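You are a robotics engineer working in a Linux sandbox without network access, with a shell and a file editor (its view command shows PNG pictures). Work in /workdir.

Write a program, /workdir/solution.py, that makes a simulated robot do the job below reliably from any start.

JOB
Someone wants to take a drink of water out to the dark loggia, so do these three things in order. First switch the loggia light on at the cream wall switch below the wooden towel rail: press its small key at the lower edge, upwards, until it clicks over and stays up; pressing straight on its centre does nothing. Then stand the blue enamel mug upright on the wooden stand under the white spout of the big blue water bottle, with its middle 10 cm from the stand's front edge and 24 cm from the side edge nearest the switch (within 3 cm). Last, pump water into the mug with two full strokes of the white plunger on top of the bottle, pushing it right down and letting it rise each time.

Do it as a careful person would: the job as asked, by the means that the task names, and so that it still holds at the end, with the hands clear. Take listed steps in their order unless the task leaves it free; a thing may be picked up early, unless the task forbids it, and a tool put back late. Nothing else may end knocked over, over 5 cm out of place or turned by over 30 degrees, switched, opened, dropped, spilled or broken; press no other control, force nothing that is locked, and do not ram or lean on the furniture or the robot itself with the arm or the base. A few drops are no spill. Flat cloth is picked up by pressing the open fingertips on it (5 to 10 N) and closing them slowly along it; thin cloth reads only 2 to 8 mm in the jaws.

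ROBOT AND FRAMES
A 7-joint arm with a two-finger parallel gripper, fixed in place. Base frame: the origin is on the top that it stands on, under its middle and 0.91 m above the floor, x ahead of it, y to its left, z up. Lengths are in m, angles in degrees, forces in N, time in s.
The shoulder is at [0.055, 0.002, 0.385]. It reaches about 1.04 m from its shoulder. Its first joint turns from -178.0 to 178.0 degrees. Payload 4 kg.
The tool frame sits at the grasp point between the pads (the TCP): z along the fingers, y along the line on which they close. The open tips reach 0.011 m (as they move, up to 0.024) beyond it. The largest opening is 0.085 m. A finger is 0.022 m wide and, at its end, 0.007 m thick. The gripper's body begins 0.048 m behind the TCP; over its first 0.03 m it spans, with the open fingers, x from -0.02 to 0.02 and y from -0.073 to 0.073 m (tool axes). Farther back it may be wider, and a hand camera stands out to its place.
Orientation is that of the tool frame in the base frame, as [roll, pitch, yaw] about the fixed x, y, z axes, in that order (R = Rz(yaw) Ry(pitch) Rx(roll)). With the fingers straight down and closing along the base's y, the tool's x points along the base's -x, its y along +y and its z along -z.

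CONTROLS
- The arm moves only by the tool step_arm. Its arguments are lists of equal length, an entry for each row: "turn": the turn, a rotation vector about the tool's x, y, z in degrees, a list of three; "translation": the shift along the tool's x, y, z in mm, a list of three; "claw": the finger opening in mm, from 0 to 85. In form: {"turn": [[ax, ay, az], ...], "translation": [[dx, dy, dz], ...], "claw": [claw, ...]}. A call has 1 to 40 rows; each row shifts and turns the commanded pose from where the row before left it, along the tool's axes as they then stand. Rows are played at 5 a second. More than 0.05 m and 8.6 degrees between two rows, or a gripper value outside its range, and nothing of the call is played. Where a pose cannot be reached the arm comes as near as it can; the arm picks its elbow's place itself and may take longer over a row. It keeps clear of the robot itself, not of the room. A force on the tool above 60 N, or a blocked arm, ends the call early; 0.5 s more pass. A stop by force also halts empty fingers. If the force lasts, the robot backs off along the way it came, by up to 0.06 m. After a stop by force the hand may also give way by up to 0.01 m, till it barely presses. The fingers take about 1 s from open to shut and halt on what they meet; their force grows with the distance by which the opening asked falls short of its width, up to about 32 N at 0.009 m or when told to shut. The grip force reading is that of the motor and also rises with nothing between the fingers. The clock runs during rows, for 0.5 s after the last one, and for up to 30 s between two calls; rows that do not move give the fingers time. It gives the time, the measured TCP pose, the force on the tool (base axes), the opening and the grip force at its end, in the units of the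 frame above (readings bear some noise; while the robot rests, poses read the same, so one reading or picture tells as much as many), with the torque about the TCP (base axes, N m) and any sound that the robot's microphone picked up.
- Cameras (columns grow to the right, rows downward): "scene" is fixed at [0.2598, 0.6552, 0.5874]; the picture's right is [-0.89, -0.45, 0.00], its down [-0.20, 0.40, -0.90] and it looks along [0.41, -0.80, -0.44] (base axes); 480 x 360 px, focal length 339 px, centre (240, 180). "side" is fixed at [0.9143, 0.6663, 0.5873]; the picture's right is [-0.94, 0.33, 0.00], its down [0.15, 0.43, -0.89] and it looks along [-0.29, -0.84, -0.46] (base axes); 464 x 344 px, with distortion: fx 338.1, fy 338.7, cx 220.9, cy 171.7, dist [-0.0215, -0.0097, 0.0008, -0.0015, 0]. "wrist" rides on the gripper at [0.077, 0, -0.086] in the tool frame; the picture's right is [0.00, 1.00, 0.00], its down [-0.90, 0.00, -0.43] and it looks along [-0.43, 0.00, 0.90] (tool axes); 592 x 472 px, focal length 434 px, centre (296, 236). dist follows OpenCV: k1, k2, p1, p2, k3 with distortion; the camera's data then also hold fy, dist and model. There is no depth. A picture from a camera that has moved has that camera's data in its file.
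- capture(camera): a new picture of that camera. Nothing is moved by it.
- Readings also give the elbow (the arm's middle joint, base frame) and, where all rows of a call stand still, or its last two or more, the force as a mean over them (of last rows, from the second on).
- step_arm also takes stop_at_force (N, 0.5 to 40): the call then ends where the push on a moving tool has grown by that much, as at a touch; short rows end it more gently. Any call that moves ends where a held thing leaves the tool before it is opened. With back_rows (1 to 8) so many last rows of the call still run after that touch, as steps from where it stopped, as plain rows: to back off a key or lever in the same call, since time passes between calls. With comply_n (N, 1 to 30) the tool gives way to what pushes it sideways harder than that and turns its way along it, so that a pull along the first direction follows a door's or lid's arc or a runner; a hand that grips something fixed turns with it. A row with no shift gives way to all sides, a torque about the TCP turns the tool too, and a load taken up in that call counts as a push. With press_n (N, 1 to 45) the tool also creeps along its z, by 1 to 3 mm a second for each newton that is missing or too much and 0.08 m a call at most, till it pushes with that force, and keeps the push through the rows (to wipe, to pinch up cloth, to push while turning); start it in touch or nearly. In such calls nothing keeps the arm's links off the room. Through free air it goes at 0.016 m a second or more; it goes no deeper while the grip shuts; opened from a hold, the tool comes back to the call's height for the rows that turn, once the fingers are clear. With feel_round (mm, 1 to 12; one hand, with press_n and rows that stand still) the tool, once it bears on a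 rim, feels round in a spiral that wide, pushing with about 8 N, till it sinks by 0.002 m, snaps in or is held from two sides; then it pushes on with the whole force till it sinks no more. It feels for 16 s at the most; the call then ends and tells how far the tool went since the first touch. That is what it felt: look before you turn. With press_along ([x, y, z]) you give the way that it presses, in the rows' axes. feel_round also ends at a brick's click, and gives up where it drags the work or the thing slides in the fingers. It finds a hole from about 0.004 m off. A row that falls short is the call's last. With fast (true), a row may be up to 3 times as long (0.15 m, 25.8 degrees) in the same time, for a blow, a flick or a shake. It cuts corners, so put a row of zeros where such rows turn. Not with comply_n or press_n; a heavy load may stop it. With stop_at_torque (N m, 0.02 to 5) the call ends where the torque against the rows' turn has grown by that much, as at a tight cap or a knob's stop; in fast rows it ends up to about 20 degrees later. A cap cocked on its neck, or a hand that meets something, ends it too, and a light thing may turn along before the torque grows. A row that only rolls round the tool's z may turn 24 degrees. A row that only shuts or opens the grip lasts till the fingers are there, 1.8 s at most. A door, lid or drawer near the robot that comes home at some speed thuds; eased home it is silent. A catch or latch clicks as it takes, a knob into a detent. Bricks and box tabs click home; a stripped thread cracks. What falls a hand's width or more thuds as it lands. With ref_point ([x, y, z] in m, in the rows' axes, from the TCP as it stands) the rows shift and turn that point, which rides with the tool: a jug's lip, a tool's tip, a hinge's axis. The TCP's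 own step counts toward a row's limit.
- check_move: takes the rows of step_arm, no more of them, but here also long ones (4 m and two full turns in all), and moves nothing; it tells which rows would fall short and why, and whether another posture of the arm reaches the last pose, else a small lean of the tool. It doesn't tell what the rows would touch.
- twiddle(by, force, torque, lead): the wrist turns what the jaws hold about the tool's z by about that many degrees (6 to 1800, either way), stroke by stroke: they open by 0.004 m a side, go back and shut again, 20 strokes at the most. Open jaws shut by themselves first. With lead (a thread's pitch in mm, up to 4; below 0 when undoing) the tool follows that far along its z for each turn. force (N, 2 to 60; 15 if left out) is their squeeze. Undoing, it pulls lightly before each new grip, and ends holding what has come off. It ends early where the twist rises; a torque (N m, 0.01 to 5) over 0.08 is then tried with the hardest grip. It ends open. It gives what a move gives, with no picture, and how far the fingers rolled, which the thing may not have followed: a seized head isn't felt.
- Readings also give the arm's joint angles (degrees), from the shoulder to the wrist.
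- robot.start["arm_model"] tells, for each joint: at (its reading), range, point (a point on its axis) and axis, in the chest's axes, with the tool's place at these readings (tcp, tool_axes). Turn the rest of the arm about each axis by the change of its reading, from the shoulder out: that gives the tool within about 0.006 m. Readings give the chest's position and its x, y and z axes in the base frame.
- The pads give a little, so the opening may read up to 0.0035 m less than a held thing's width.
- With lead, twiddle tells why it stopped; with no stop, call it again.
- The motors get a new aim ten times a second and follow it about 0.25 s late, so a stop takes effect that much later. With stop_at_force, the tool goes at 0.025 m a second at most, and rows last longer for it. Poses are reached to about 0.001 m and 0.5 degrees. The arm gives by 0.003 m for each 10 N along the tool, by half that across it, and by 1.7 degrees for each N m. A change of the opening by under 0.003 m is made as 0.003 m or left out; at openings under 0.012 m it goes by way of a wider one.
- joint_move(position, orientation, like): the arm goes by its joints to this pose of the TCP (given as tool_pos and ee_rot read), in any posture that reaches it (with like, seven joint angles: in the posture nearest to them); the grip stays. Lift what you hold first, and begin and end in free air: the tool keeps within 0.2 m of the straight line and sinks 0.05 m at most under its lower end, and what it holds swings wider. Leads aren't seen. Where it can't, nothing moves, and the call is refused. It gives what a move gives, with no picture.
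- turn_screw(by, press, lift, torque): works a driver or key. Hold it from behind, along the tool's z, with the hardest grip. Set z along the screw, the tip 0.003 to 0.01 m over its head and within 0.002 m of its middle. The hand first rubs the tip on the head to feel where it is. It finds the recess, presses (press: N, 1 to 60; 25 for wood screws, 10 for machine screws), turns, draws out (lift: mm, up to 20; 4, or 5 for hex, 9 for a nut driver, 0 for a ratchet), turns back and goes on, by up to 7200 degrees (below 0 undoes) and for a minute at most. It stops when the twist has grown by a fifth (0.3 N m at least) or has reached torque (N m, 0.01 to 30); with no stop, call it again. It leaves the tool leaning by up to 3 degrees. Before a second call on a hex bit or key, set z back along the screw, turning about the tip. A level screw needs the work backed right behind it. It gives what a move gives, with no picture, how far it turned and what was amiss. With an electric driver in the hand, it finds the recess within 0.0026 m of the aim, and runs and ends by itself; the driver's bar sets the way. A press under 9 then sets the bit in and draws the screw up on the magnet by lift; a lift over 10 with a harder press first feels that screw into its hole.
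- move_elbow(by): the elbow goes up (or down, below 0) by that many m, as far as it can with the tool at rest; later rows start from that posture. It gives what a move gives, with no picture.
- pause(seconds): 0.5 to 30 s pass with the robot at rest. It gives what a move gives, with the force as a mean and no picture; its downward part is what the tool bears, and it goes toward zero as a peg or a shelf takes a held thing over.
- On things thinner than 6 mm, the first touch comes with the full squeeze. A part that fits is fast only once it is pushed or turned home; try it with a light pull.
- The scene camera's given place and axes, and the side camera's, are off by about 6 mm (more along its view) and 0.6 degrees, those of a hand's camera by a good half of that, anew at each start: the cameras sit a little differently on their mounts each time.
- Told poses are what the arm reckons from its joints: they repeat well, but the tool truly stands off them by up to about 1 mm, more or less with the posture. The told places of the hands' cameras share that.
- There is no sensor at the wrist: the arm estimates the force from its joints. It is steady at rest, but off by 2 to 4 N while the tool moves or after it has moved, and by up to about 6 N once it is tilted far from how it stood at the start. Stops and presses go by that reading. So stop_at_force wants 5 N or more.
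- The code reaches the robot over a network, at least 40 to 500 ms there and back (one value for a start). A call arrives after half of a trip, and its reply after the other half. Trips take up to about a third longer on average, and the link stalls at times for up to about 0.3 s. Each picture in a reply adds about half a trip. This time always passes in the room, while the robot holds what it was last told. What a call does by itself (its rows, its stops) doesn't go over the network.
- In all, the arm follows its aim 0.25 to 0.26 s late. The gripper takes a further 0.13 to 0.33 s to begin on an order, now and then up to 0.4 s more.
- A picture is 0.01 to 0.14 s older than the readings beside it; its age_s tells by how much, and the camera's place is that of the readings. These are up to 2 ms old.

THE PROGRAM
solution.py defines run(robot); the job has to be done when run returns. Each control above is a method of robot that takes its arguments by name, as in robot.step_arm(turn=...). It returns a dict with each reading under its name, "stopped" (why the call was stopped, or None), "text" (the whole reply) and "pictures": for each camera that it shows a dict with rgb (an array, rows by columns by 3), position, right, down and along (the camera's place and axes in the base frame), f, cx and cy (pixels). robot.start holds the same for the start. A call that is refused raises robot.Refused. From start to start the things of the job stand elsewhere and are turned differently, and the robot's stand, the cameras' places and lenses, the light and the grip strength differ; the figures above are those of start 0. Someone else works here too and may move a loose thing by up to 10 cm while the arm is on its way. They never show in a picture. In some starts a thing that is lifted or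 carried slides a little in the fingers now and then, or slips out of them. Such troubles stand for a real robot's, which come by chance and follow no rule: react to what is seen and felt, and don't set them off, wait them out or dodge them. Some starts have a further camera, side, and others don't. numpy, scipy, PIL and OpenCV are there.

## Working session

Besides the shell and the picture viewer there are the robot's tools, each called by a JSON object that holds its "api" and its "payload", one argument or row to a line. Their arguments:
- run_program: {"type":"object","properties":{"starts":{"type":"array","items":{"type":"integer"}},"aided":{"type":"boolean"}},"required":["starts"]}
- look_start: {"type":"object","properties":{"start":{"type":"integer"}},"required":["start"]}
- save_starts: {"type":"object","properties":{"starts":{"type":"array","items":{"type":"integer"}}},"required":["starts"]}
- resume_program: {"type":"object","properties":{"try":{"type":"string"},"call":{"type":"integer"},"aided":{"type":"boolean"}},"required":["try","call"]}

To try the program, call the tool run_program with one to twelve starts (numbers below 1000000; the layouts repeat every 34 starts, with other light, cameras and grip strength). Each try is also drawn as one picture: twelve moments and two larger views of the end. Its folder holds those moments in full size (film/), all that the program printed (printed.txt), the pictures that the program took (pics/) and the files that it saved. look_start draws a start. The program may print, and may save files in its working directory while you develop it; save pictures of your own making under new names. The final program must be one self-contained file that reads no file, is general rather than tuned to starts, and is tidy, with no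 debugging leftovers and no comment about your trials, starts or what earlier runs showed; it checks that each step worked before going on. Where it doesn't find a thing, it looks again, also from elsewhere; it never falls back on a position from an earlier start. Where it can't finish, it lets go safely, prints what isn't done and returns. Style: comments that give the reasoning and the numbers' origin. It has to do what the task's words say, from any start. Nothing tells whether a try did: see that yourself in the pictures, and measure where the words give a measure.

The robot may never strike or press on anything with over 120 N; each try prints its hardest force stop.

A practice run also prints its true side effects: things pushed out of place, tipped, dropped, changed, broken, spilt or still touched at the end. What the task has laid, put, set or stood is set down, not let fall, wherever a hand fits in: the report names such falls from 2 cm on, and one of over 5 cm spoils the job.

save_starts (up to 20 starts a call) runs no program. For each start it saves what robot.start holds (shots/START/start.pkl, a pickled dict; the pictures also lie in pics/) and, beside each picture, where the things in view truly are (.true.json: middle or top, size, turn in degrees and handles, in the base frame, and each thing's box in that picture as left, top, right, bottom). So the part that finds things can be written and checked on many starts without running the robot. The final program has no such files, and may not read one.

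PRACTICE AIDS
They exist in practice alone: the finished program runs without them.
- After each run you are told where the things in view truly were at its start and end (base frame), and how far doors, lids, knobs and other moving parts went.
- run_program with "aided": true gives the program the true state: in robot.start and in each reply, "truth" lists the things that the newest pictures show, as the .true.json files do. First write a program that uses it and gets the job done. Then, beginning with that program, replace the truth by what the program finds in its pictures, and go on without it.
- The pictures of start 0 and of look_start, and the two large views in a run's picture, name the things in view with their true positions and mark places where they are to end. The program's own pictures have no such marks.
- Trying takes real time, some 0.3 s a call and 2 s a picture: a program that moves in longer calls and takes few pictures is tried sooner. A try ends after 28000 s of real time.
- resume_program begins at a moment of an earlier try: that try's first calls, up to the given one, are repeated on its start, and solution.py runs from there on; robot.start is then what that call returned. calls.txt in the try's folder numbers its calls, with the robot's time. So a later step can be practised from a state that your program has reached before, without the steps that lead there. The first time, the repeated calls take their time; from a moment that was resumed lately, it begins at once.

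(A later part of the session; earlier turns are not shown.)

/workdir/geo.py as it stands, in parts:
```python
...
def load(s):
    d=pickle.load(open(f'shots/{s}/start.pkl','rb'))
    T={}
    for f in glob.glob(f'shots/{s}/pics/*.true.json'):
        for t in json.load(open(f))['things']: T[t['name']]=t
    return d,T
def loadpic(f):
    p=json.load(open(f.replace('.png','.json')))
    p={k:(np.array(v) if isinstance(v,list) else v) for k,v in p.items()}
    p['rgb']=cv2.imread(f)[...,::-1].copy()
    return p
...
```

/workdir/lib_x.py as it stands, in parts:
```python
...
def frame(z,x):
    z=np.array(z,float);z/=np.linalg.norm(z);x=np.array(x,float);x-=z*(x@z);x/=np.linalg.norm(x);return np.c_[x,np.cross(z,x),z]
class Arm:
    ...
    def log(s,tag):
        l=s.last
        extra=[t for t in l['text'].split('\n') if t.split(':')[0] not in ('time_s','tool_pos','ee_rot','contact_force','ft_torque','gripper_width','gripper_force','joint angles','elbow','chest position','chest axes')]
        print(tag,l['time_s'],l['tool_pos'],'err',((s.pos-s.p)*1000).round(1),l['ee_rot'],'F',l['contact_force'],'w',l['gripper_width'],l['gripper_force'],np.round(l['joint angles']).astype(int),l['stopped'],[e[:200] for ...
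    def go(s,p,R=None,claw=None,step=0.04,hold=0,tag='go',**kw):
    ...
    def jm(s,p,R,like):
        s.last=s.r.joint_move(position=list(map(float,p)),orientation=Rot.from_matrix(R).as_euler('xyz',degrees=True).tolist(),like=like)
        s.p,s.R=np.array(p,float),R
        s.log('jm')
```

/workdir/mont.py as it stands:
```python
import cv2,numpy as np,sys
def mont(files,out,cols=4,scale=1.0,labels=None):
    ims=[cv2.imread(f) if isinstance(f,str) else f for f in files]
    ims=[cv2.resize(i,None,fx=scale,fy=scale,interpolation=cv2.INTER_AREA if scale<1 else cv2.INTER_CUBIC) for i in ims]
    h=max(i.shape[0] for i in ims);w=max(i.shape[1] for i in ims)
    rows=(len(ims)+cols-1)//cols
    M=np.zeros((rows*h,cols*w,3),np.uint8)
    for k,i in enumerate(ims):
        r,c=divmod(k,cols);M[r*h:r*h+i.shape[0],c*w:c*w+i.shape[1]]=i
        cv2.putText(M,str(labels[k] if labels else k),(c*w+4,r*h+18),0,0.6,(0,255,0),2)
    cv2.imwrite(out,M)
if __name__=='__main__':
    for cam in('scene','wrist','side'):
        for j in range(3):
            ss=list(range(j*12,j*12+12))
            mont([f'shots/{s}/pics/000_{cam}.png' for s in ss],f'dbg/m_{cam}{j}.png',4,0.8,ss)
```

View /workdir/dbg/a.png

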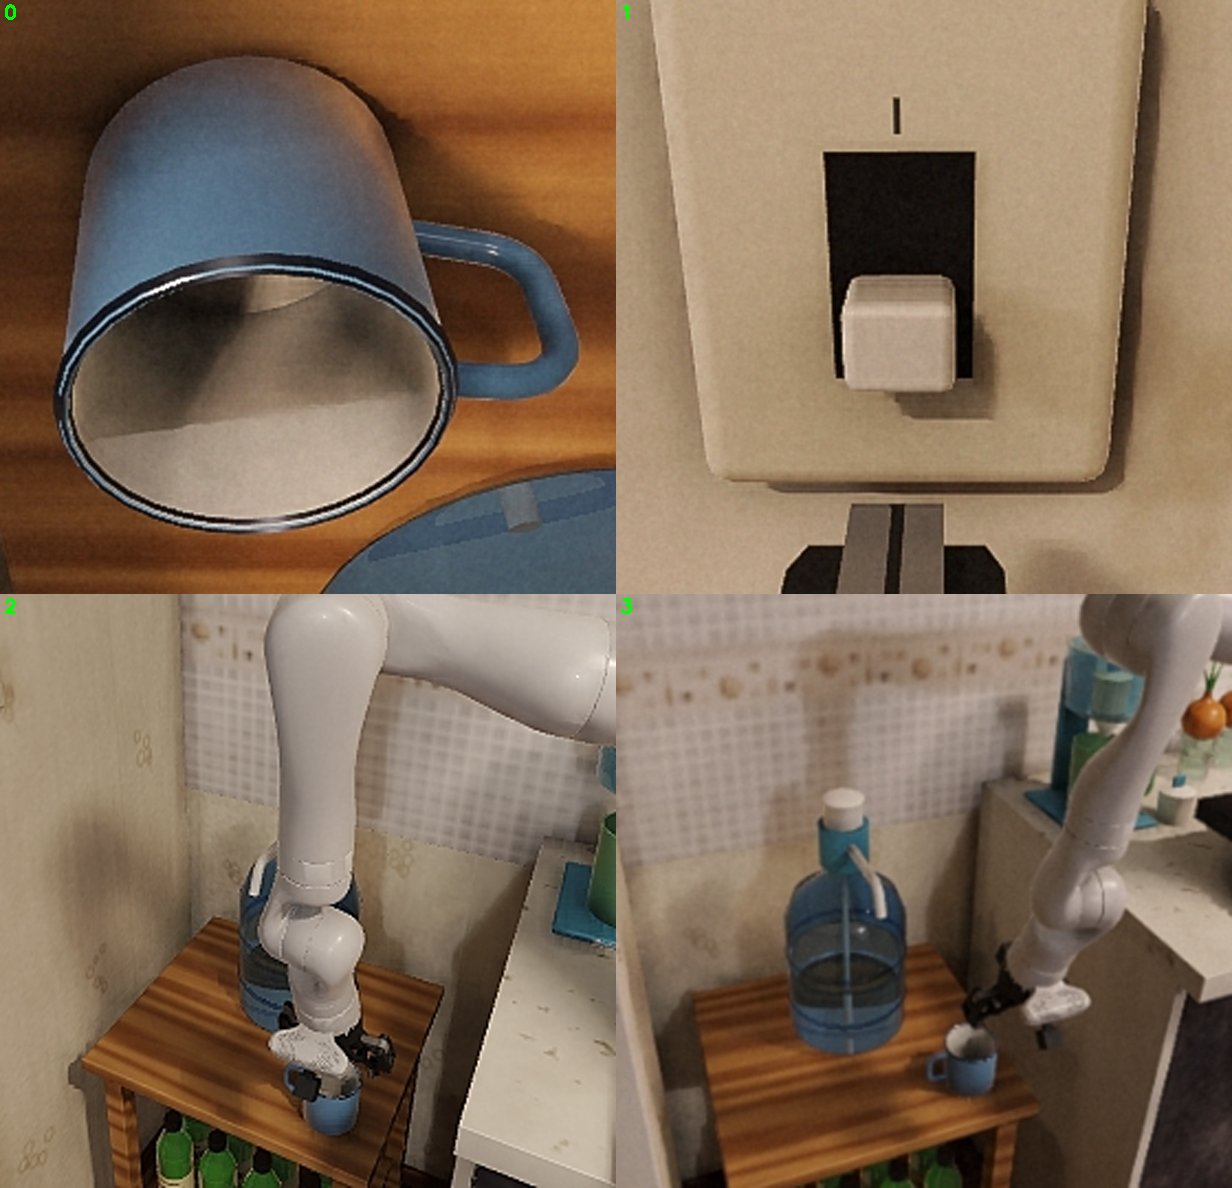

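```bash
cd /workdir; sed -i "s/'chest position','chest axes')\]/'chest position','chest axes',\"joints allow a turn about the tool's z of\")]/; s/l\['ee_rot'\],'F'/'F'/" lib_x.py; cat lib_x.py > solution.py; cat >> solution.py <<'E'
def lean(az,a=25):
    a=np.radians(a);d=np.array([np.cos(np.radians(az)),np.sin(np.radians(az)),0])
    return frame(-d*np.sin(a)-[0,0,np.cos(a)],d)
def run(robot):
    A=Arm(robot);T={t['name']:t for t in robot.start['truth']}
    cap=lambda c='wrist':robot.capture(camera=c)
    sw=np.array(T['loggia light switch']['centre']);mug=np.array(T['blue enamel mug']['centre'])+[-.017,0,.04];pl=np.array(T['water pump plunger']['handles'][0])
    goal=np.array(T['water pump cup spot']['top'])
    r=A.go([.42,np.clip(A.p[1],-.15,.15),.45])
    A.jm([.55,-.08,.44],frame([np.tan(np.radians(18)),0,-1],[1,0,0]),[-10,12,0,90,0,60,0]);cap()
    H=frame([1,0,0],[0,0,1])
    A.go([.69,0.02,.32],H,hold=2);cap()
    A.go(sw+[-.06,0,-.027],H,claw=0,hold=4);cap()
    A.go(sw+[-.01,0,-.027],step=.003,stop_at_force=6,tag='touch')
    A.go(A.p+[-.004,0,0],hold=2,tag='back')
    for i in range(13):
        r=A.go(A.p+[0,0,.002],tag='up')
        if abs(r['contact_force'][2])>30:break
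    cap()
    A.go(A.p+[-.01,0,-.008]);A.go(sw+[-.06,0,-.027],hold=2);cap();cap('scene')
    A.go([.69,0.02,.32],H,claw=85)
    A.go([goal[0]-.08,goal[1]+.08,.22],frame([np.tan(np.radians(18)),0,-1],[1,0,0]),hold=2);cap()
    az=45
    L=lean(az);side=np.array([np.cos(np.radians(az+90)),np.sin(np.radians(az+90)),0])
    g=mug+side*.039+[0,0,-.004]
    A.go(g-L[:,2]*.12+[0,0.05,.3],L)
    A.go(g-L[:,2]*.09,L,hold=2);cap()
    A.go(g-L[:,2]*.05,L,claw=40,hold=3);cap()
    A.go(g,L,step=.015,hold=2);cap()
    A.go(g,L,claw=0,hold=2,tag='shut');cap();cap('scene')
    A.go(g+[0,0,.015],step=.005,hold=3,tag='lift');cap()
    az=120
    L=lean(az);side=np.array([np.cos(np.radians(az+90)),np.sin(np.radians(az+90)),0])
    g=goal+[0,0,.08]+side*.039+[0,0,-.004]
    A.go(g+[0,0,.015],L,step=.015,hold=3,tag='carry');cap();cap('scene');cap('side')
    A.go(g+[0,0,-.006],step=.002,stop_at_force=6,tag='down')
    A.go(A.p,claw=40,hold=2,tag='open')
    A.go(g-L[:,2]*.09,L,hold=2);cap()
    A.go(g-L[:,2]*.12+[0,0.05,.3],L,claw=85)
    A.go([goal[0]-.08,goal[1]+.08,.22],frame([np.tan(np.radians(18)),0,-1],[1,0,0]),hold=2);cap()
    D=frame([0,0,-1],[1,.15,0])
    A.go(pl+[0,0,.06],D,claw=0,hold=2);cap()
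    A.go(pl+[0,0,.03],D,hold=2)
    for i in range(16):
        r=A.go(A.p+[0,0,-.004],tag='pump')
        if abs(r['contact_force'][2])>42:break
    cap('scene')
    A.go(pl+[0,0,.06],D,step=.01,hold=2);cap()
    A.go([goal[0]-.08,goal[1]+.08,.22],frame([np.tan(np.radians(18)),0,-1],[1,0,0]),hold=2);cap()
E
```

```text
(no output)
```

{"api": "run_program", "payload": {
  "starts": [2],
  "aided": true
}}

```text
start 2: the program ran to its end; ended at 95 s after 77 calls; force stops 0; side effects: spilled 6 ml or g; something was spilt; picture: runs/004_start2/film.png
truly, at the start (base frame, m): loggia light switch middle [0.896, 0.05, 0.288], slid to -0.0 (shut 0.0, open 0.014); blue enamel mug middle [0.51, -0.05, -0.285], turned 0.0 degrees; water pump cup spot top [0.6, -0.073, -0.325], turned 0.0 degrees; water pump plunger middle [0.633, -0.25, 0.073], slid to -0.0 (shut 0.0, open 0.03); painted bread board middle [0.085, -0.406, 0.554], turned 141.0 degrees; used filter cartridge middle [0.13, -0.25, 0.237], turned -180.0 degrees; drip water filter middle [0.13, -0.266, 0.15], turned -180.0 degrees; green jug middle [0.111, -0.239, 0.075], turned 150.0 degrees
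truly, at the end (base frame, m): loggia light switch middle [0.896, 0.05, 0.302], slid to 0.014 (shut 0.0, open 0.014); blue enamel mug middle [0.607, -0.063, -0.285], turned 70.0 degrees; water pump cup spot top [0.6, -0.073, -0.325], turned 0.0 degrees; water pump plunger middle [0.633, -0.25, 0.073], slid to -0.0 (shut 0.0, open 0.03); pump water bottle middle [0.633, -0.208, -0.13], turned 180.0 degrees
truly, parts that move: loggia light switch slides from 0 (shut) to 14 (open) mm: -0 at the start, -0 to 14 on the way, 14 at the end; water pump plunger slides from 0 (shut) to 30 (open) mm: -0 at the start, -0 to 30 on the way, -0 at the end
24  62 -22  66  45] None ['mean force: [-0.03, -0.09, 0.83]']
go 77.2 [0.6346, -0.2494, 0.1436] err [1.6 0.6 0.6] F [-0.2, 1.3, 0.2] w 0.0 26.3 [-13  59  24  63 -23  63  45] None ['mean force: [-0.01, 1.23, -0.52]']
pump 77.9 [0.6347, -0.2495, 0.139] err [1.7 0.5 0. ] F [-0.7, 1.6, 0.1] w 0.0 25.9 [-13  59  24  63 -23  62  45] None []
pump 78.7 [0.6348, -0.2495, 0.1361] err [1.8 0.5 1.1] F [-0.8, 0.6, 2.0] w 0.0 21.8 [-13  59  24  63 -23  62  45] None []
pump 79.5 [0.6346, -0.2494, 0.1342] err [1.6 0.6 3.2] F [-2.8, 1.4, 5.8] w 0.0 21.7 [-13  60  23  63 -23  62  45] None []
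pump 80.2 [0.6347, -0.2496, 0.1311] err [1.7 0.4 4.1] F [-2.9, 1.4, 7.1] w 0.0 21.8 [-13  60  23  63 -23  61  45] None []
pump 81.0 [0.6349, -0.2497, 0.1286] err [1.9 0.3 5.6] F [-3.1, 1.9, 9.0] w 0.0 22.0 [-13  60  25  63 -24  61  46] None []
pump 81.8 [0.6347, -0.2494, 0.1251] err [1.7 0.6 6.1] F [-4.4, 2.8, 10.5] w 0.0 21.6 [-13  60  25  64 -24  61  46] None []
pump 82.5 [0.6347, -0.2494, 0.1219] err [1.7 0.6 6.9] F [-4.5, 3.0, 11.5] w 0.0 21.5 [-13  61  24  64 -24  61  46] None []
pump 83.3 [0.6346, -0.2496, 0.1191] err [1.6 0.4 8.1] F [-4.9, 4.0, 13.9] w 0.0 21.9 [-13  61  24  64 -24  60  46] None []
pump 84.1 [0.6346, -0.2496, 0.1159] err [1.6 0.4 8.9] F [-5.3, 3.7, 15.6] w 0.0 22.0 [-13  61  24  64 -24  60  46] None []
pump 84.8 [0.6348, -0.2497, 0.1128] err [1.8 0.3 9.8] F [-5.7, 3.0, 16.9] w 0.0 21.7 [-13  61  24  64 -24  60  46] None []
pump 85.6 [0.6347, -0.2497, 0.1095] err [ 1.7  0.3 10.5] F [-6.4, 3.1, 17.9] w 0.0 22.1 [-13  62  24  64 -24  60  46] None []
pump 86.4 [0.6346, -0.2495, 0.1065] err [ 1.6  0.5 11.5] F [-7.3, 4.1, 19.2] w 0.0 21.8 [-13  62  24  64 -24  59  46] None []
pump 87.2 [0.6344, -0.2498, 0.1057] err [ 1.4  0.2 14.7] F [-9.8, 5.4, 24.7] w 0.0 22.5 [-13  62  24  64 -24  59  46] None []
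pump 87.9 [0.6344, -0.2498, 0.1056] err [ 1.4  0.2 18.6] F [-12.1, 6.4, 30.0] w 0.0 21.8 [-13  62  24  64 -24  59  46] None []
pump 88.7 [0.6346, -0.2499, 0.1056] err [ 1.6  0.1 22.6] F [-14.7, 7.6, 36.4] w 0.0 21.8 [-13  62  24  64 -24  59  46] None []
pump 89.5 [0.6348, -0.2501, 0.1056] err [ 1.8 -0.1 26.6] F [-15.4, 8.8, 41.7] w 0.0 22.0 [-13  62  24  64 -24  59  46] None []
go 92.5 [0.6351, -0.2494, 0.1738] err [2.1 0.6 0.8] F [0.5, 0.4, 0.7] w 0.0 25.9 [-13  57  24  62 -22  66  45] None ['mean force: [0.45, 0.47, 0.87]']
go 95.2 [0.5215, 0.0083, 0.2202] err [1.5 1.3 0.2] F [0.0, 2.0, 1.2] w 0.0 25.4 [ 20  26  26 119 -31  22  29] None ['mean force: [-0.17, 2.6, 1.06]']
```

```bash
cd /workdir; d=$(ls -d runs/*|tail -1); echo $d; cut -c1-230 $d/printed.txt | sed 's/None //; s/\[\]//'
```

```text
runs/004_start2
go 1.7 [0.42, -0.1495, 0.45] err [0.  0.5 0. ] F [0.1, 1.5, 0.3] w 0.0853 0.1 [ -26   11   -4   86    1   83 -158] 
jm 10.9 [0.5495, -0.0801, 0.4397] err [-0.5 -0.1 -0.3] F [0.3, 2.4, 1.2] w 0.0853 0.0 [-20  13 -11  88  -1  61  10] 
go 14.9 [0.6896, 0.0205, 0.3197] err [-0.4  0.5 -0.3] F [1.4, 2.6, 1.4] w 0.0853 0.0 [-14  58 -24 129   1 -94  20] ['mean force: [1.3, 2.7, 1.94]']
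go 17.3 [0.8363, 0.0499, 0.2606] err [ 0.3 -0.1 -0.4] F [1.0, 3.2, 2.5] w 0.0 23.4 [ -9  68 -22  98   0 -75  20] ['mean force: [1.48, 3.28, 2.26]']
touch 21.4 [0.8808, 0.05, 0.2604] err [-5.2  0.  -0.6] F [0.2, 3.0, 2.0] w 0.0 22.8 [ -8  70 -22  89   0 -67  20] stopped in row 17: the force on the tool changed by as much as was asked; the commanded pose now lies on the row's l
back 22.6 [0.8772, 0.0496, 0.2611] err [ 0.4 -0.4  0.7] F [2.0, 3.2, 1.5] w 0.0 22.8 [ -8  70 -22  90   0 -68  20] ['mean force: [1.84, 3.19, 1.41]']
up 23.4 [0.8773, 0.0495, 0.2633] err [ 0.5 -0.5  0.9] F [2.3, 3.6, 1.1] w 0.0 22.8 [ -8  70 -22  90   0 -68  20] 
up 24.1 [0.8774, 0.0495, 0.265] err [ 0.6 -0.5  0.6] F [2.5, 4.0, 1.4] w 0.0 22.9 [ -8  69 -22  90   0 -68  20] 
up 24.9 [0.8769, 0.0495, 0.2671] err [ 0.1 -0.5  0.7] F [2.3, 3.1, 1.0] w 0.0 22.2 [ -8  69 -22  90   0 -68  20] 
up 25.7 [0.877, 0.0495, 0.2692] err [ 0.2 -0.5  0.8] F [2.1, 2.7, 1.1] w 0.0 23.3 [ -8  69 -22  90   0 -67  20] 
up 27.2 [0.8772, 0.0495, 0.2727] err [ 0.4 -0.5  2.3] F [1.3, 2.4, -0.5] w 0.0 21.3 [ -8  68 -22  90  -1 -67  20] 
up 28.7 [0.8774, 0.0494, 0.2731] err [ 0.6 -0.6  0.7] F [1.5, 2.2, 2.0] w 0.0 23.1 [ -8  68 -22  90  -1 -67  20] 
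up 29.5 [0.8771, 0.0494, 0.2748] err [ 0.3 -0.6  0.4] F [1.5, 2.4, 2.0] w 0.0 22.4 [ -8  68 -22  90  -1 -67  20] 
up 30.4 [0.8772, 0.0494, 0.2762] err [ 0.4 -0.6 -0.2] F [1.7, 2.1, 1.9] w 0.0 21.7 [ -8  68 -22  90  -1 -67  20] 
up 31.2 [0.8769, 0.0494, 0.2787] err [ 0.1 -0.6  0.3] F [1.5, 1.8, 0.7] w 0.0 22.4 [ -8  68 -22  90  -1 -67  20] ['heard: click']
up 32.0 [0.8774, 0.0494, 0.2815] err [ 0.6 -0.6  1.1] F [1.3, 1.3, 2.0] w 0.0 23.1 [ -8  67 -22  90  -1 -66  20] 
up 32.7 [0.877, 0.0494, 0.2826] err [ 0.2 -0.6  0.2] F [1.3, 1.6, 2.7] w 0.0 23.1 [ -8  67 -22  91  -1 -66  20] 
up 34.3 [0.8769, 0.0494, 0.2834] err [ 0.1 -0.6 -1. ] F [1.4, -0.5, 0.2] w 0.0 22.4 [ -8  67 -22  91  -1 -66  20] 
up 35.0 [0.8769, 0.0494, 0.2835] err [ 0.1 -0.6 -2.9] F [2.4, -0.6, -2.4] w 0.0 21.7 [ -8  67 -22  91  -2 -66  20] 
go 36.8 [0.867, 0.0487, 0.277] err [ 0.2 -1.3 -1.4] F [0.9, 2.9, 1.0] w 0.0 23.0 [ -8  67 -22  92  -1 -68  20] 
go 38.7 [0.836, 0.0501, 0.2616] err [-0.   0.1  0.6] F [1.0, 2.3, 1.7] w 0.0 23.0 [ -8  68 -21  98   0 -75  20] ['mean force: [0.97, 2.39, 2.46]']
go 40.5 [0.6903, 0.0204, 0.3206] err [0.3 0.4 0.6] F [2.7, 2.8, 1.1] w 0.0853 0.1 [-13  57 -22 129   0 -93  19] 
go 43.8 [0.5206, 0.008, 0.2208] err [0.6 1.  0.8] F [-0.5, 1.1, 1.2] w 0.0853 0.2 [ 22  26  27 119 -32  22  30] ['mean force: [-0.52, 1.11, 1.25]']
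go 46.0 [0.5019, 0.0642, 0.1601] err [0.6 0.8 0.3] F [2.5, 1.4, -0.6] w 0.0853 0.2 [31 52 26 82 -7 70 38] 
go 48.8 [0.4924, 0.0039, -0.1672] err [ 0.1 -0.6  0.2] F [2.1, 1.4, 0.6] w 0.0853 0.0 [ 21  88  20  72 -12  43  38] ['mean force: [1.69, 1.14, 0.0]']
go 50.8 [0.4803, -0.008, -0.2031] err [-0.1 -0.5  0.6] F [1.4, 0.1, 0.7] w 0.04 0.1 [ 21  93  20  71 -14  40  40] ['mean force: [1.38, -0.05, 0.39]']
go 52.7 [0.4652, -0.0228, -0.2485] err [-0.2 -0.4  0.5] F [1.5, 0.1, 0.7] w 0.04 0.1 [ 19  98  20  68 -14  37  39] ['mean force: [1.39, 0.09, 0.25]']
shut 54.9 [0.4653, -0.0227, -0.2482] err [-0.1 -0.3  0.8] F [1.4, 0.0, 1.5] w 0.0072 31.8 [ 19  98  20  68 -14  37  39] ['mean force: [1.46, -0.08, 1.07]']
lift 56.9 [0.4656, -0.0236, -0.2332] err [ 0.2 -1.2  0.8] F [1.4, 1.5, -1.2] w 0.0068 32.4 [ 19  96  19  70 -13  37  40] ['mean force: [1.51, 1.51, -1.07]']
carry 60.2 [0.5658, -0.0934, -0.2336] err [-0.4 -0.9  0.4] F [0.2, 1.7, -0.2] w 0.0068 31.8 [22 97 27 84 20 -4 75] ['mean force: [0.32, 1.55, 0.0]']
down 63.1 [0.5667, -0.0935, -0.2478] err [ 0.5 -1.   7.2] F [0.6, 1.8, 1.0] w 0.0068 32.2 [21 99 27 82 19 -4 74] stopped in row 10: the force on the tool changed by as much as was asked; the commanded pose now lies on the row's li
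open 64.9 [0.5665, -0.0936, -0.2479] err [-0.2 -0.1 -0.1] F [0.6, 1.2, 1.0] w 0.0403 0.1 [21 99 27 82 19 -4 74] ['mean force: [0.55, 1.37, 1.05]']
go 66.4 [0.547, -0.0597, -0.1671] err [-0.2 -0.1  0.3] F [0.4, 2.4, 0.3] w 0.0403 0.2 [26 88 27 95 20 -5 74] ['mean force: [0.18, 2.58, 0.63]']
go 69.0 [0.5429, 0.0022, 0.1602] err [2.  0.8 0.4] F [1.1, 1.8, -0.6] w 0.0853 0.0 [ 29  41  20 109  24  28  85] 
go 73.2 [0.5221, 0.0079, 0.2201] err [2.1 0.9 0.1] F [0.1, 2.4, 1.1] w 0.0853 0.0 [ 20  26  25 118 -30  22  28] ['mean force: [-0.2, 2.12, 1.01]']
go 75.9 [0.6348, -0.2496, 0.1731] err [1.8 0.4 0.1] F [-0.6, 0.5, 1.0] w 0.0 26.0 [-13  57  24  62 -22  66  45] ['mean force: [-0.03, -0.09, 0.83]']
go 77.2 [0.6346, -0.2494, 0.1436] err [1.6 0.6 0.6] F [-0.2, 1.3, 0.2] w 0.0 26.3 [-13  59  24  63 -23  63  45] ['mean force: [-0.01, 1.23, -0.52]']
pump 77.9 [0.6347, -0.2495, 0.139] err [1.7 0.5 0. ] F [-0.7, 1.6, 0.1] w 0.0 25.9 [-13  59  24  63 -23  62  45] 
pump 78.7 [0.6348, -0.2495, 0.1361] err [1.8 0.5 1.1] F [-0.8, 0.6, 2.0] w 0.0 21.8 [-13  59  24  63 -23  62  45] 
pump 79.5 [0.6346, -0.2494, 0.1342] err [1.6 0.6 3.2] F [-2.8, 1.4, 5.8] w 0.0 21.7 [-13  60  23  63 -23  62  45] 
pump 80.2 [0.6347, -0.2496, 0.1311] err [1.7 0.4 4.1] F [-2.9, 1.4, 7.1] w 0.0 21.8 [-13  60  23  63 -23  61  45] 
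pump 81.0 [0.6349, -0.2497, 0.1286] err [1.9 0.3 5.6] F [-3.1, 1.9, 9.0] w 0.0 22.0 [-13  60  25  63 -24  61  46] 
pump 81.8 [0.6347, -0.2494, 0.1251] err [1.7 0.6 6.1] F [-4.4, 2.8, 10.5] w 0.0 21.6 [-13  60  25  64 -24  61  46] 
pump 82.5 [0.6347, -0.2494, 0.1219] err [1.7 0.6 6.9] F [-4.5, 3.0, 11.5] w 0.0 21.5 [-13  61  24  64 -24  61  46] 
pump 83.3 [0.6346, -0.2496, 0.1191] err [1.6 0.4 8.1] F [-4.9, 4.0, 13.9] w 0.0 21.9 [-13  61  24  64 -24  60  46] 
pump 84.1 [0.6346, -0.2496, 0.1159] err [1.6 0.4 8.9] F [-5.3, 3.7, 15.6] w 0.0 22.0 [-13  61  24  64 -24  60  46] 
pump 84.8 [0.6348, -0.2497, 0.1128] err [1.8 0.3 9.8] F [-5.7, 3.0, 16.9] w 0.0 21.7 [-13  61  24  64 -24  60  46] 
pump 85.6 [0.6347, -0.2497, 0.1095] err [ 1.7  0.3 10.5] F [-6.4, 3.1, 17.9] w 0.0 22.1 [-13  62  24  64 -24  60  46] 
pump 86.4 [0.6346, -0.2495, 0.1065] err [ 1.6  0.5 11.5] F [-7.3, 4.1, 19.2] w 0.0 21.8 [-13  62  24  64 -24  59  46] 
pump 87.2 [0.6344, -0.2498, 0.1057] err [ 1.4  0.2 14.7] F [-9.8, 5.4, 24.7] w 0.0 22.5 [-13  62  24  64 -24  59  46] 
pump 87.9 [0.6344, -0.2498, 0.1056] err [ 1.4  0.2 18.6] F [-12.1, 6.4, 30.0] w 0.0 21.8 [-13  62  24  64 -24  59  46] 
pump 88.7 [0.6346, -0.2499, 0.1056] err [ 1.6  0.1 22.6] F [-14.7, 7.6, 36.4] w 0.0 21.8 [-13  62  24  64 -24  59  46] 
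pump 89.5 [0.6348, -0.2501, 0.1056] err [ 1.8 -0.1 26.6] F [-15.4, 8.8, 41.7] w 0.0 22.0 [-13  62  24  64 -24  59  46] 
go 92.5 [0.6351, -0.2494, 0.1738] err [2.1 0.6 0.8] F [0.5, 0.4, 0.7] w 0.0 25.9 [-13  57  24  62 -22  66  45] ['mean force: [0.45, 0.47, 0.87]']
go 95.2 [0.5215, 0.0083, 0.2202] err [1.5 1.3 0.2] F [0.0, 2.0, 1.2] w 0.0 25.4 [ 20  26  26 119 -31  22  29] ['mean force: [-0.17, 2.6, 1.06]']
```

```bash
cd /workdir; d=runs/004_start2; grep -h "^touch" $d/printed.txt; python3 -c "
from mont import mont;import glob
f=sorted(glob.glob('$d/pics/*.png'))
f=[x for x in f if '000_' not in x]
mont(f,'dbg/a.png',5,0.65,[x.split('/')[-1] for x in f])"
```

```text
touch 21.4 [0.8808, 0.05, 0.2604] err [-5.2  0.  -0.6] F [0.2, 3.0, 2.0] w 0.0 22.8 [ -8  70 -22  89   0 -67  20] stopped in row 17: the force on the tool changed by as much as was asked; the commanded pose now lies on the row's line, as far along as the tool got ["stopped in row 17: the force on the tool changed by as much as was asked; the commanded pose now lies on the row's line, as far along as the tool got"]
```

View /workdir/dbg/a.png

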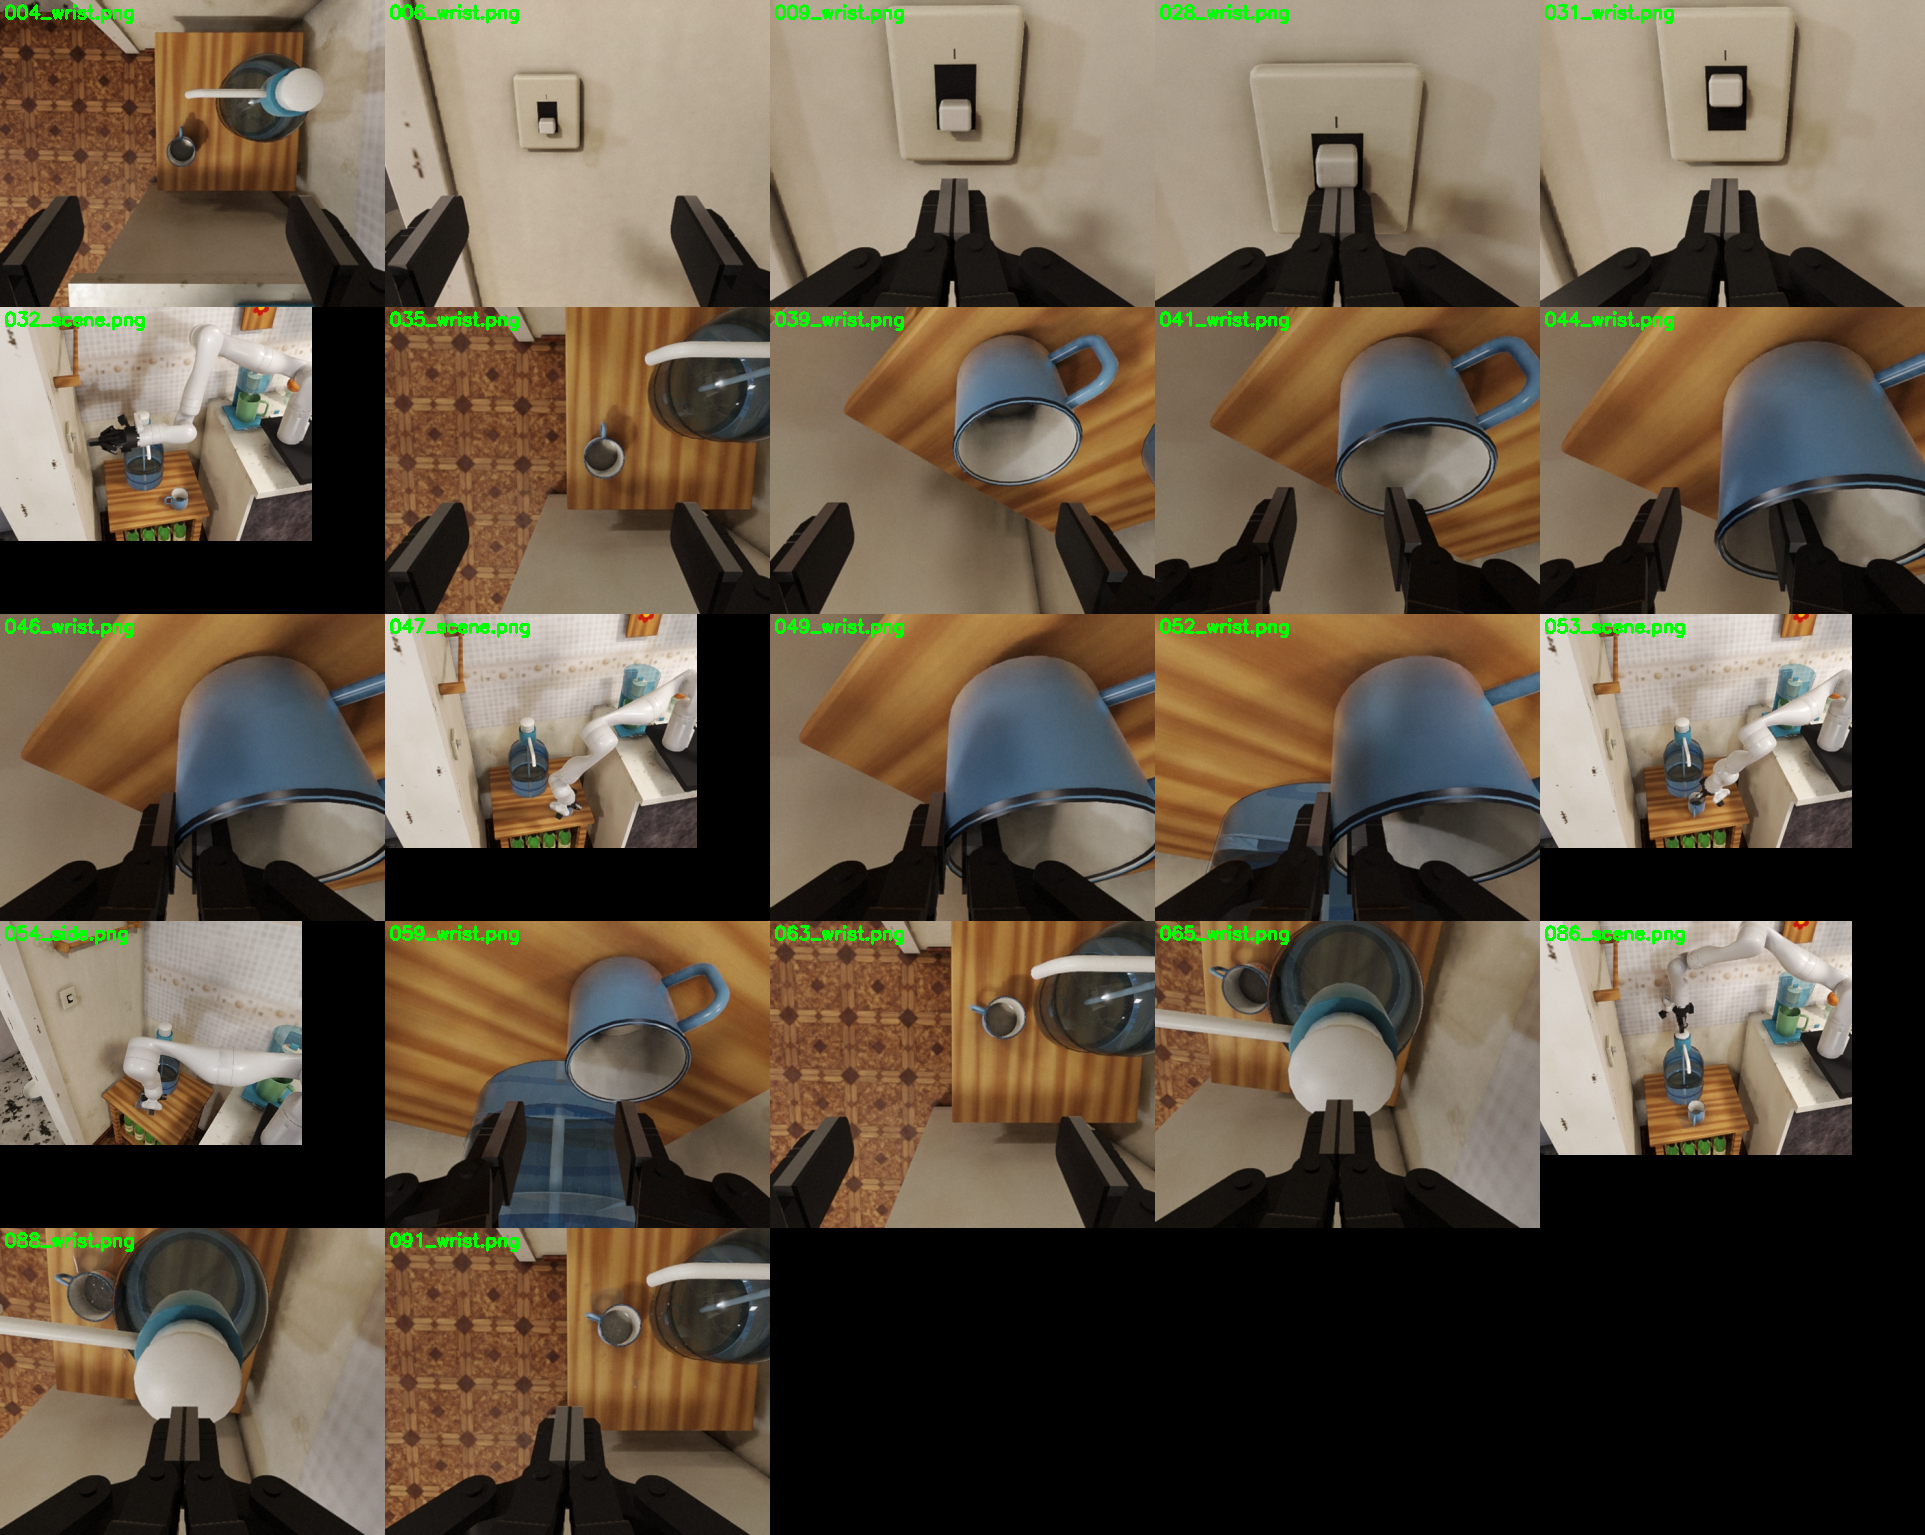

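```bash
cd /workdir; cat > v1.py <<'E'
import cv2, numpy as np
from scipy import ndimage
from scipy.optimize import least_squares
from scipy.spatial.transform import Rotation
UP=np.array([0,0,1.])
class View:
    def __init__(self, picture, mount_error=np.zeros(3)):
        self.axes = np.array([picture["right"], picture["down"], picture["along"]], float)
        self.position = np.array(picture["position"], float) + mount_error @ self.axes
        self.focal = np.array([picture["f"], picture.get("fy", picture["f"])])
        self.centre = np.array([picture["cx"], picture["cy"]]) - 0.5
        self.rgb=picture['rgb']
        r,g,b=np.moveaxis(cv2.GaussianBlur(np.asarray(picture["rgb"],np.float32),(0,0),0.8),-1,0)
        t=r+g+b+30
        self.grey=(r+g+b)/3;self.wood=(g-b)/t;self.teal=(g-r)/t;self.blue=(b-r)/t;self.red=r;self.white=np.minimum(r,b)
    def project(self,P):
        c=(np.asarray(P)-self.position)@self.axes.T
        return c[...,:2]/c[...,2:]*self.focal+self.centre
    def ray(self,uv):
        return np.r_[(np.array(uv)-self.centre)/self.focal,1]@self.axes
    def hit(self,uv,ax,val):
        r=self.ray(uv);return self.position+r*(val-self.position[ax])/r[ax]
E
python3 - <<'E'
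from geo import *
from v1 import *
from mont import mont
ims=[]
for f in ['runs/004_start2/pics/004_wrist.png','shots/3/pics/000_wrist.png','shots/9/pics/000_wrist.png']:
    v=View(loadpic(f))
    for im,lo,hi in((v.wood,0,.3),(v.teal,-.1,.3),(v.white,0,255)):
        ims.append(cv2.applyColorMap(np.uint8(np.clip((im-lo)/(hi-lo),0,1)*255),cv2.COLORMAP_TURBO))
mont(ims,'dbg/a.png',3,0.8)
# finger corners in the start pictures: mean over starts gives the true geometry
acc=[]
for s in range(40):
    d,T=load(s);acc.append(View(d['pictures']['wrist']).grey)
m=np.median(acc,0)
d,T=load(0);v=View(d['pictures']['wrist']);R=Rotation.from_euler('xyz',d['ee_rot'],degrees=True).as_matrix()
o=cv2.cvtColor(np.uint8(cv2.resize(m,None,fx=3,fy=3)),cv2.COLOR_GRAY2BGR)
for sx in(-1,1):
  for y in(.04265,.04965,-.04265,-.04965):
    for z in (.011,-.0265):
        uv=(v.project(d['tool_pos']+R@[sx*.011,y,z])+.5)*3;cv2.circle(o,tuple(int(a) for a in uv),3,(0,0,255),-1)
cv2.imwrite('dbg/b.png',o[800:])
E
```

```text
(no output)
```

View /workdir/dbg/a.png

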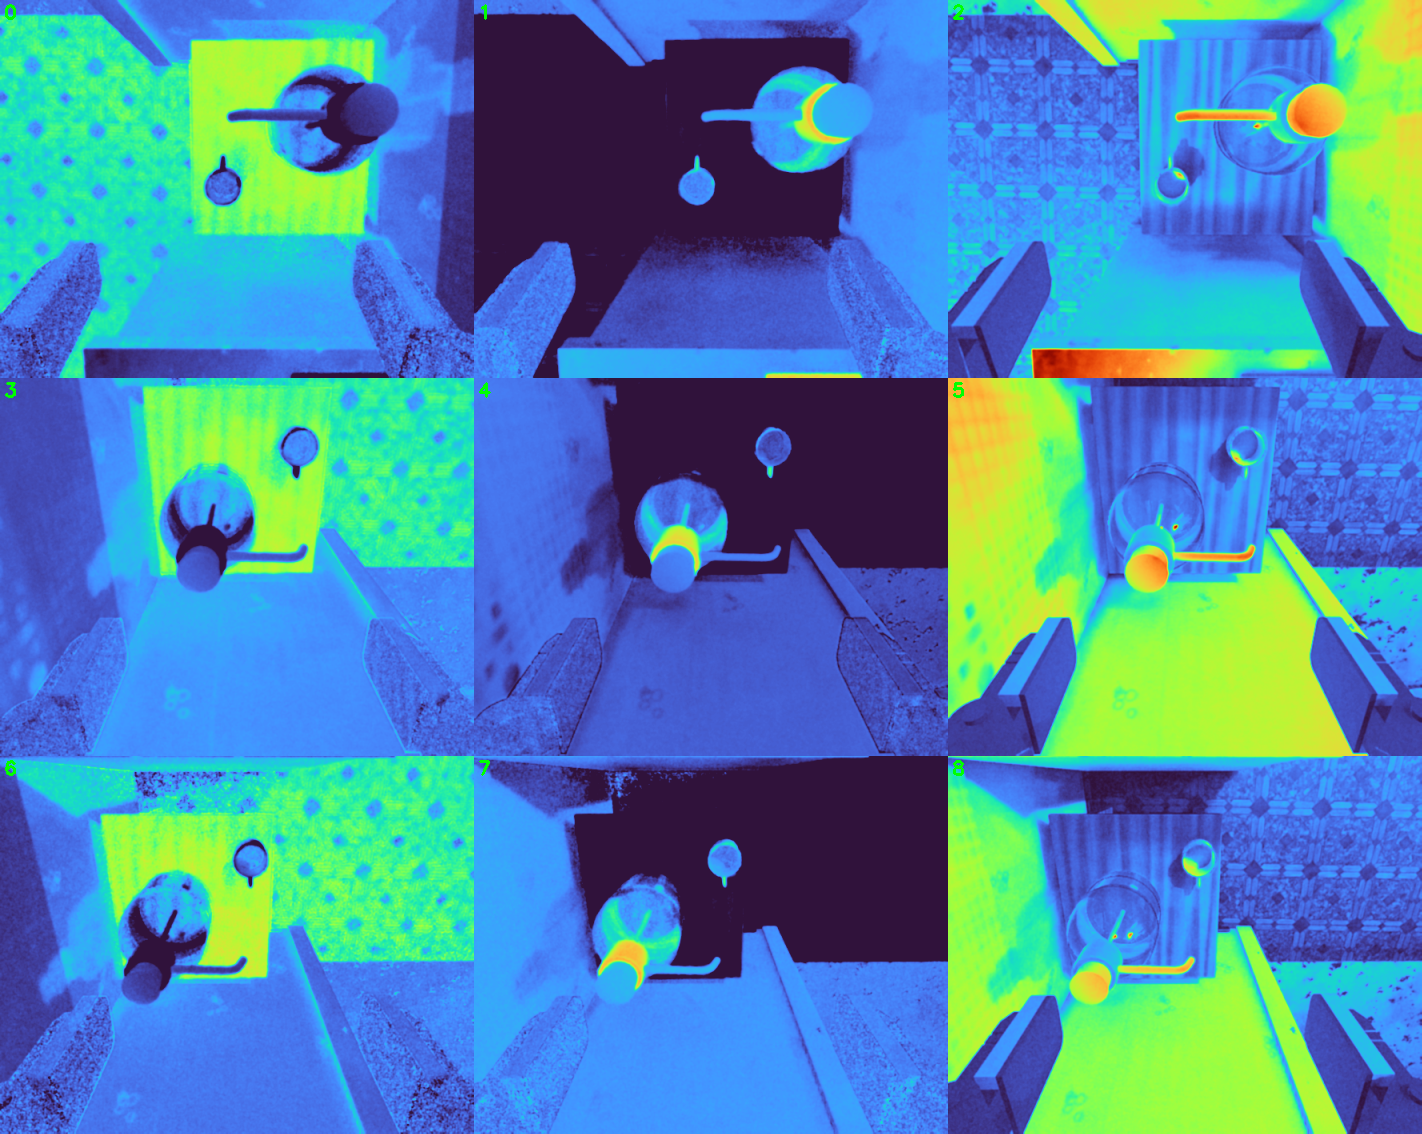

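View /workdir/dbg/b.png

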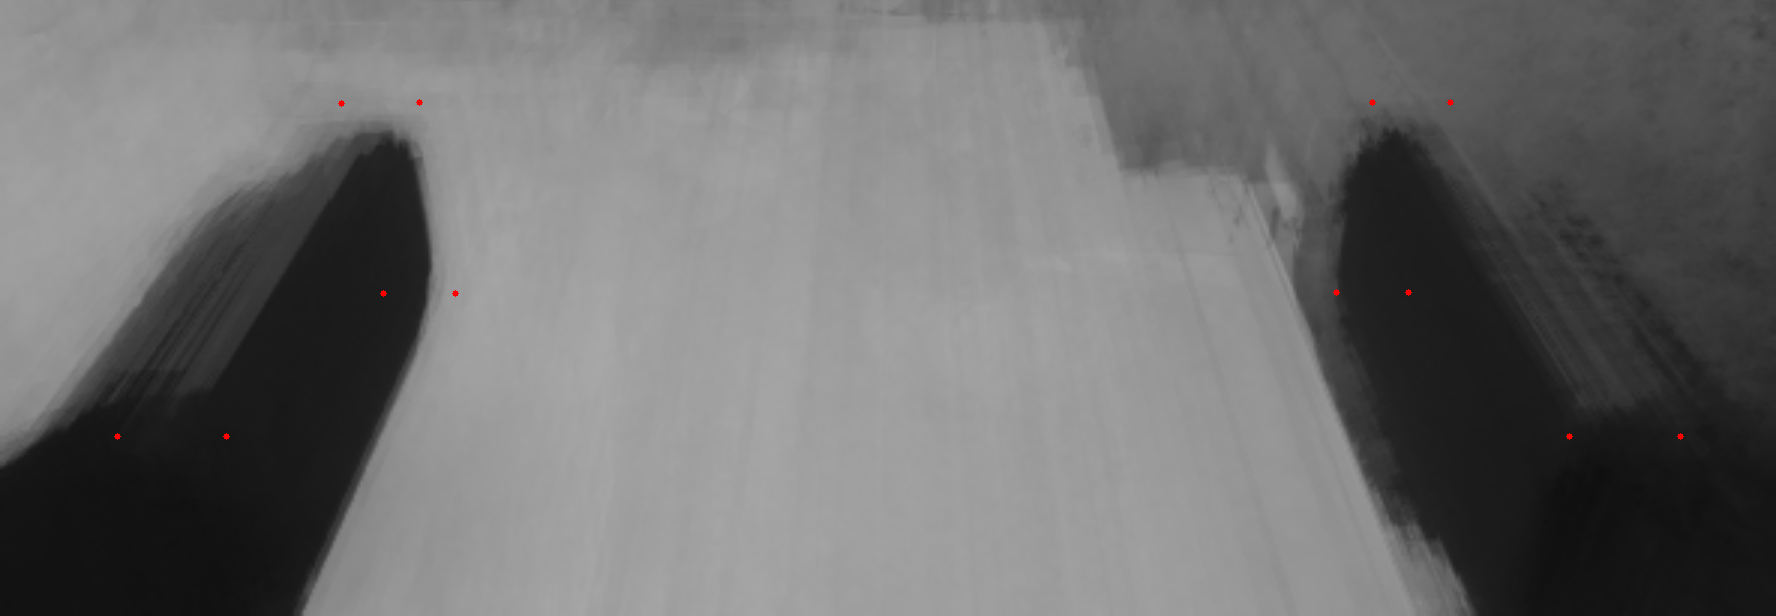

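```bash
cd /workdir; cat lib_x.py > solution.py; cat >> solution.py <<'E'
def lean(az,a=25):
    a=np.radians(a);d=np.array([np.cos(np.radians(az)),np.sin(np.radians(az)),0])
    return frame(-d*np.sin(a)-[0,0,np.cos(a)],d)
def run(robot):
    A=Arm(robot);T={t['name']:t for t in robot.start['truth']}
    A.log=lambda t:None
    cap=lambda c='wrist':robot.capture(camera=c)
    sw=np.array(T['loggia light switch']['centre']);mug=np.array(T['blue enamel mug']['centre'])+[-.017,0,.04];pl=np.array(T['water pump plunger']['handles'][0])
    goal=np.array(T['water pump cup spot']['top'])
    k=int(round(robot.start['tool_pos'][0]*1e4))
    off={3670:(0,.025),4178:(0,-.025),3191:(.025,0),4415:(-.025,0),3837:(0,.03),3634:(0,-.03),4414:(0,.018),3551:(0,-.018),4281:(-.029,0)}.get(k,(0,0))
    poses=[]
    def c():
        r=cap();poses.append([r['tool_pos'],r['ee_rot'],r['gripper_width']] if 'tool_pos' in r else [A.last['tool_pos'],A.last['ee_rot'],A.last['gripper_width']])
        return r
    r=A.go([.42,np.clip(A.p[1],-.15,.15),.45])
    S=frame([np.tan(np.radians(18)),0,-1],[1,0,0])
    A.jm([.53,-.10,.44],S,[-10,12,0,90,0,60,0]);r=c();print(list(r),r['text'][:200])
    H=frame([1,0,0],[0,0,1])
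    A.go([goal[0]+.10,goal[1]+.08,.32],H,hold=1);c()
    A.go(sw+[-.065,0,-.027],H,claw=0,hold=2);c()
    A.go(sw+[-.021,0,-.027],step=.005,stop_at_force=8,tag='touch')
    r=A.go(A.p+[0,0,.024],step=.004);print('sw',r['tool_pos'],r['contact_force'],r.get('heard'))
    A.go(A.p+[-.01,0,-.008]);A.go(sw+[-.065,0,-.027],hold=1);c()
    A.go([goal[0]+.10,goal[1]+.08,.32],H,claw=85)
    sv=[goal[0]-.07,goal[1]-.03,.30]
    A.go(sv,S,hold=1);c()
    az=45
    L=lean(az);side=np.array([np.cos(np.radians(az+90)),np.sin(np.radians(az+90)),0])
    g=mug+side*.039+[0,0,-.004]
    A.go(g-L[:,2]*.12+[0,0.05,.3],L)
    A.go(g-L[:,2]*.09,L,hold=1);c()
    A.go(g-L[:,2]*.05,L,claw=40,hold=3)
    A.go(g,L,step=.015,hold=1)
    A.go(g,L,claw=0,hold=1,tag='shut')
    A.go(g+[0,0,.015],step=.005,hold=1,tag='lift')
    az=120
    L=lean(az);side=np.array([np.cos(np.radians(az+90)),np.sin(np.radians(az+90)),0])
    tgt=np.array([pl[0]+off[0],pl[1]+.177+off[1],goal[2]])
    g=tgt+[0,0,.08]+side*.039+[0,0,-.004]
    r=A.go(g+[0,0,.015],L,step=.015,hold=1,tag='carry');c();print('carry',r['gripper_width'],r['stopped'])
    A.go(g+[0,0,-.006],step=.002,stop_at_force=6,tag='down')
    A.go(A.p,claw=40,hold=2,tag='open')
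    A.go(g-L[:,2]*.09,L);A.go(A.p,claw=85);c()
    A.go(g-L[:,2]*.12+[0,0.05,.3],L,claw=85)
    A.go(sv,S,hold=1);c()
    D=frame([0,0,-1],[1,0,0])
    A.go(pl+[0,0,.07],D,claw=0,hold=2);c()
    A.go(pl+[0,0,.03],D)
    r=A.go(A.p+[0,0,-.038],step=.008);z=r['tool_pos'][2]
    for i in range(16):
        r=A.go(A.p+[0,0,-.004],tag='pump')
        print(r['tool_pos'][2],r['contact_force'][2],r.get('heard'),end='; ')
        if abs(r['contact_force'][2])>45 or z-r['tool_pos'][2]<.0008:break
        z=r['tool_pos'][2]
    A.go(pl+[0,0,.07],D,step=.01,hold=2)
    A.go(sv,S,hold=1,claw=85);c()
    print('\noff',off,'target',tgt)
    import json;json.dump(poses,open('poses.json','w'))
E
```

```text
(no output)
```

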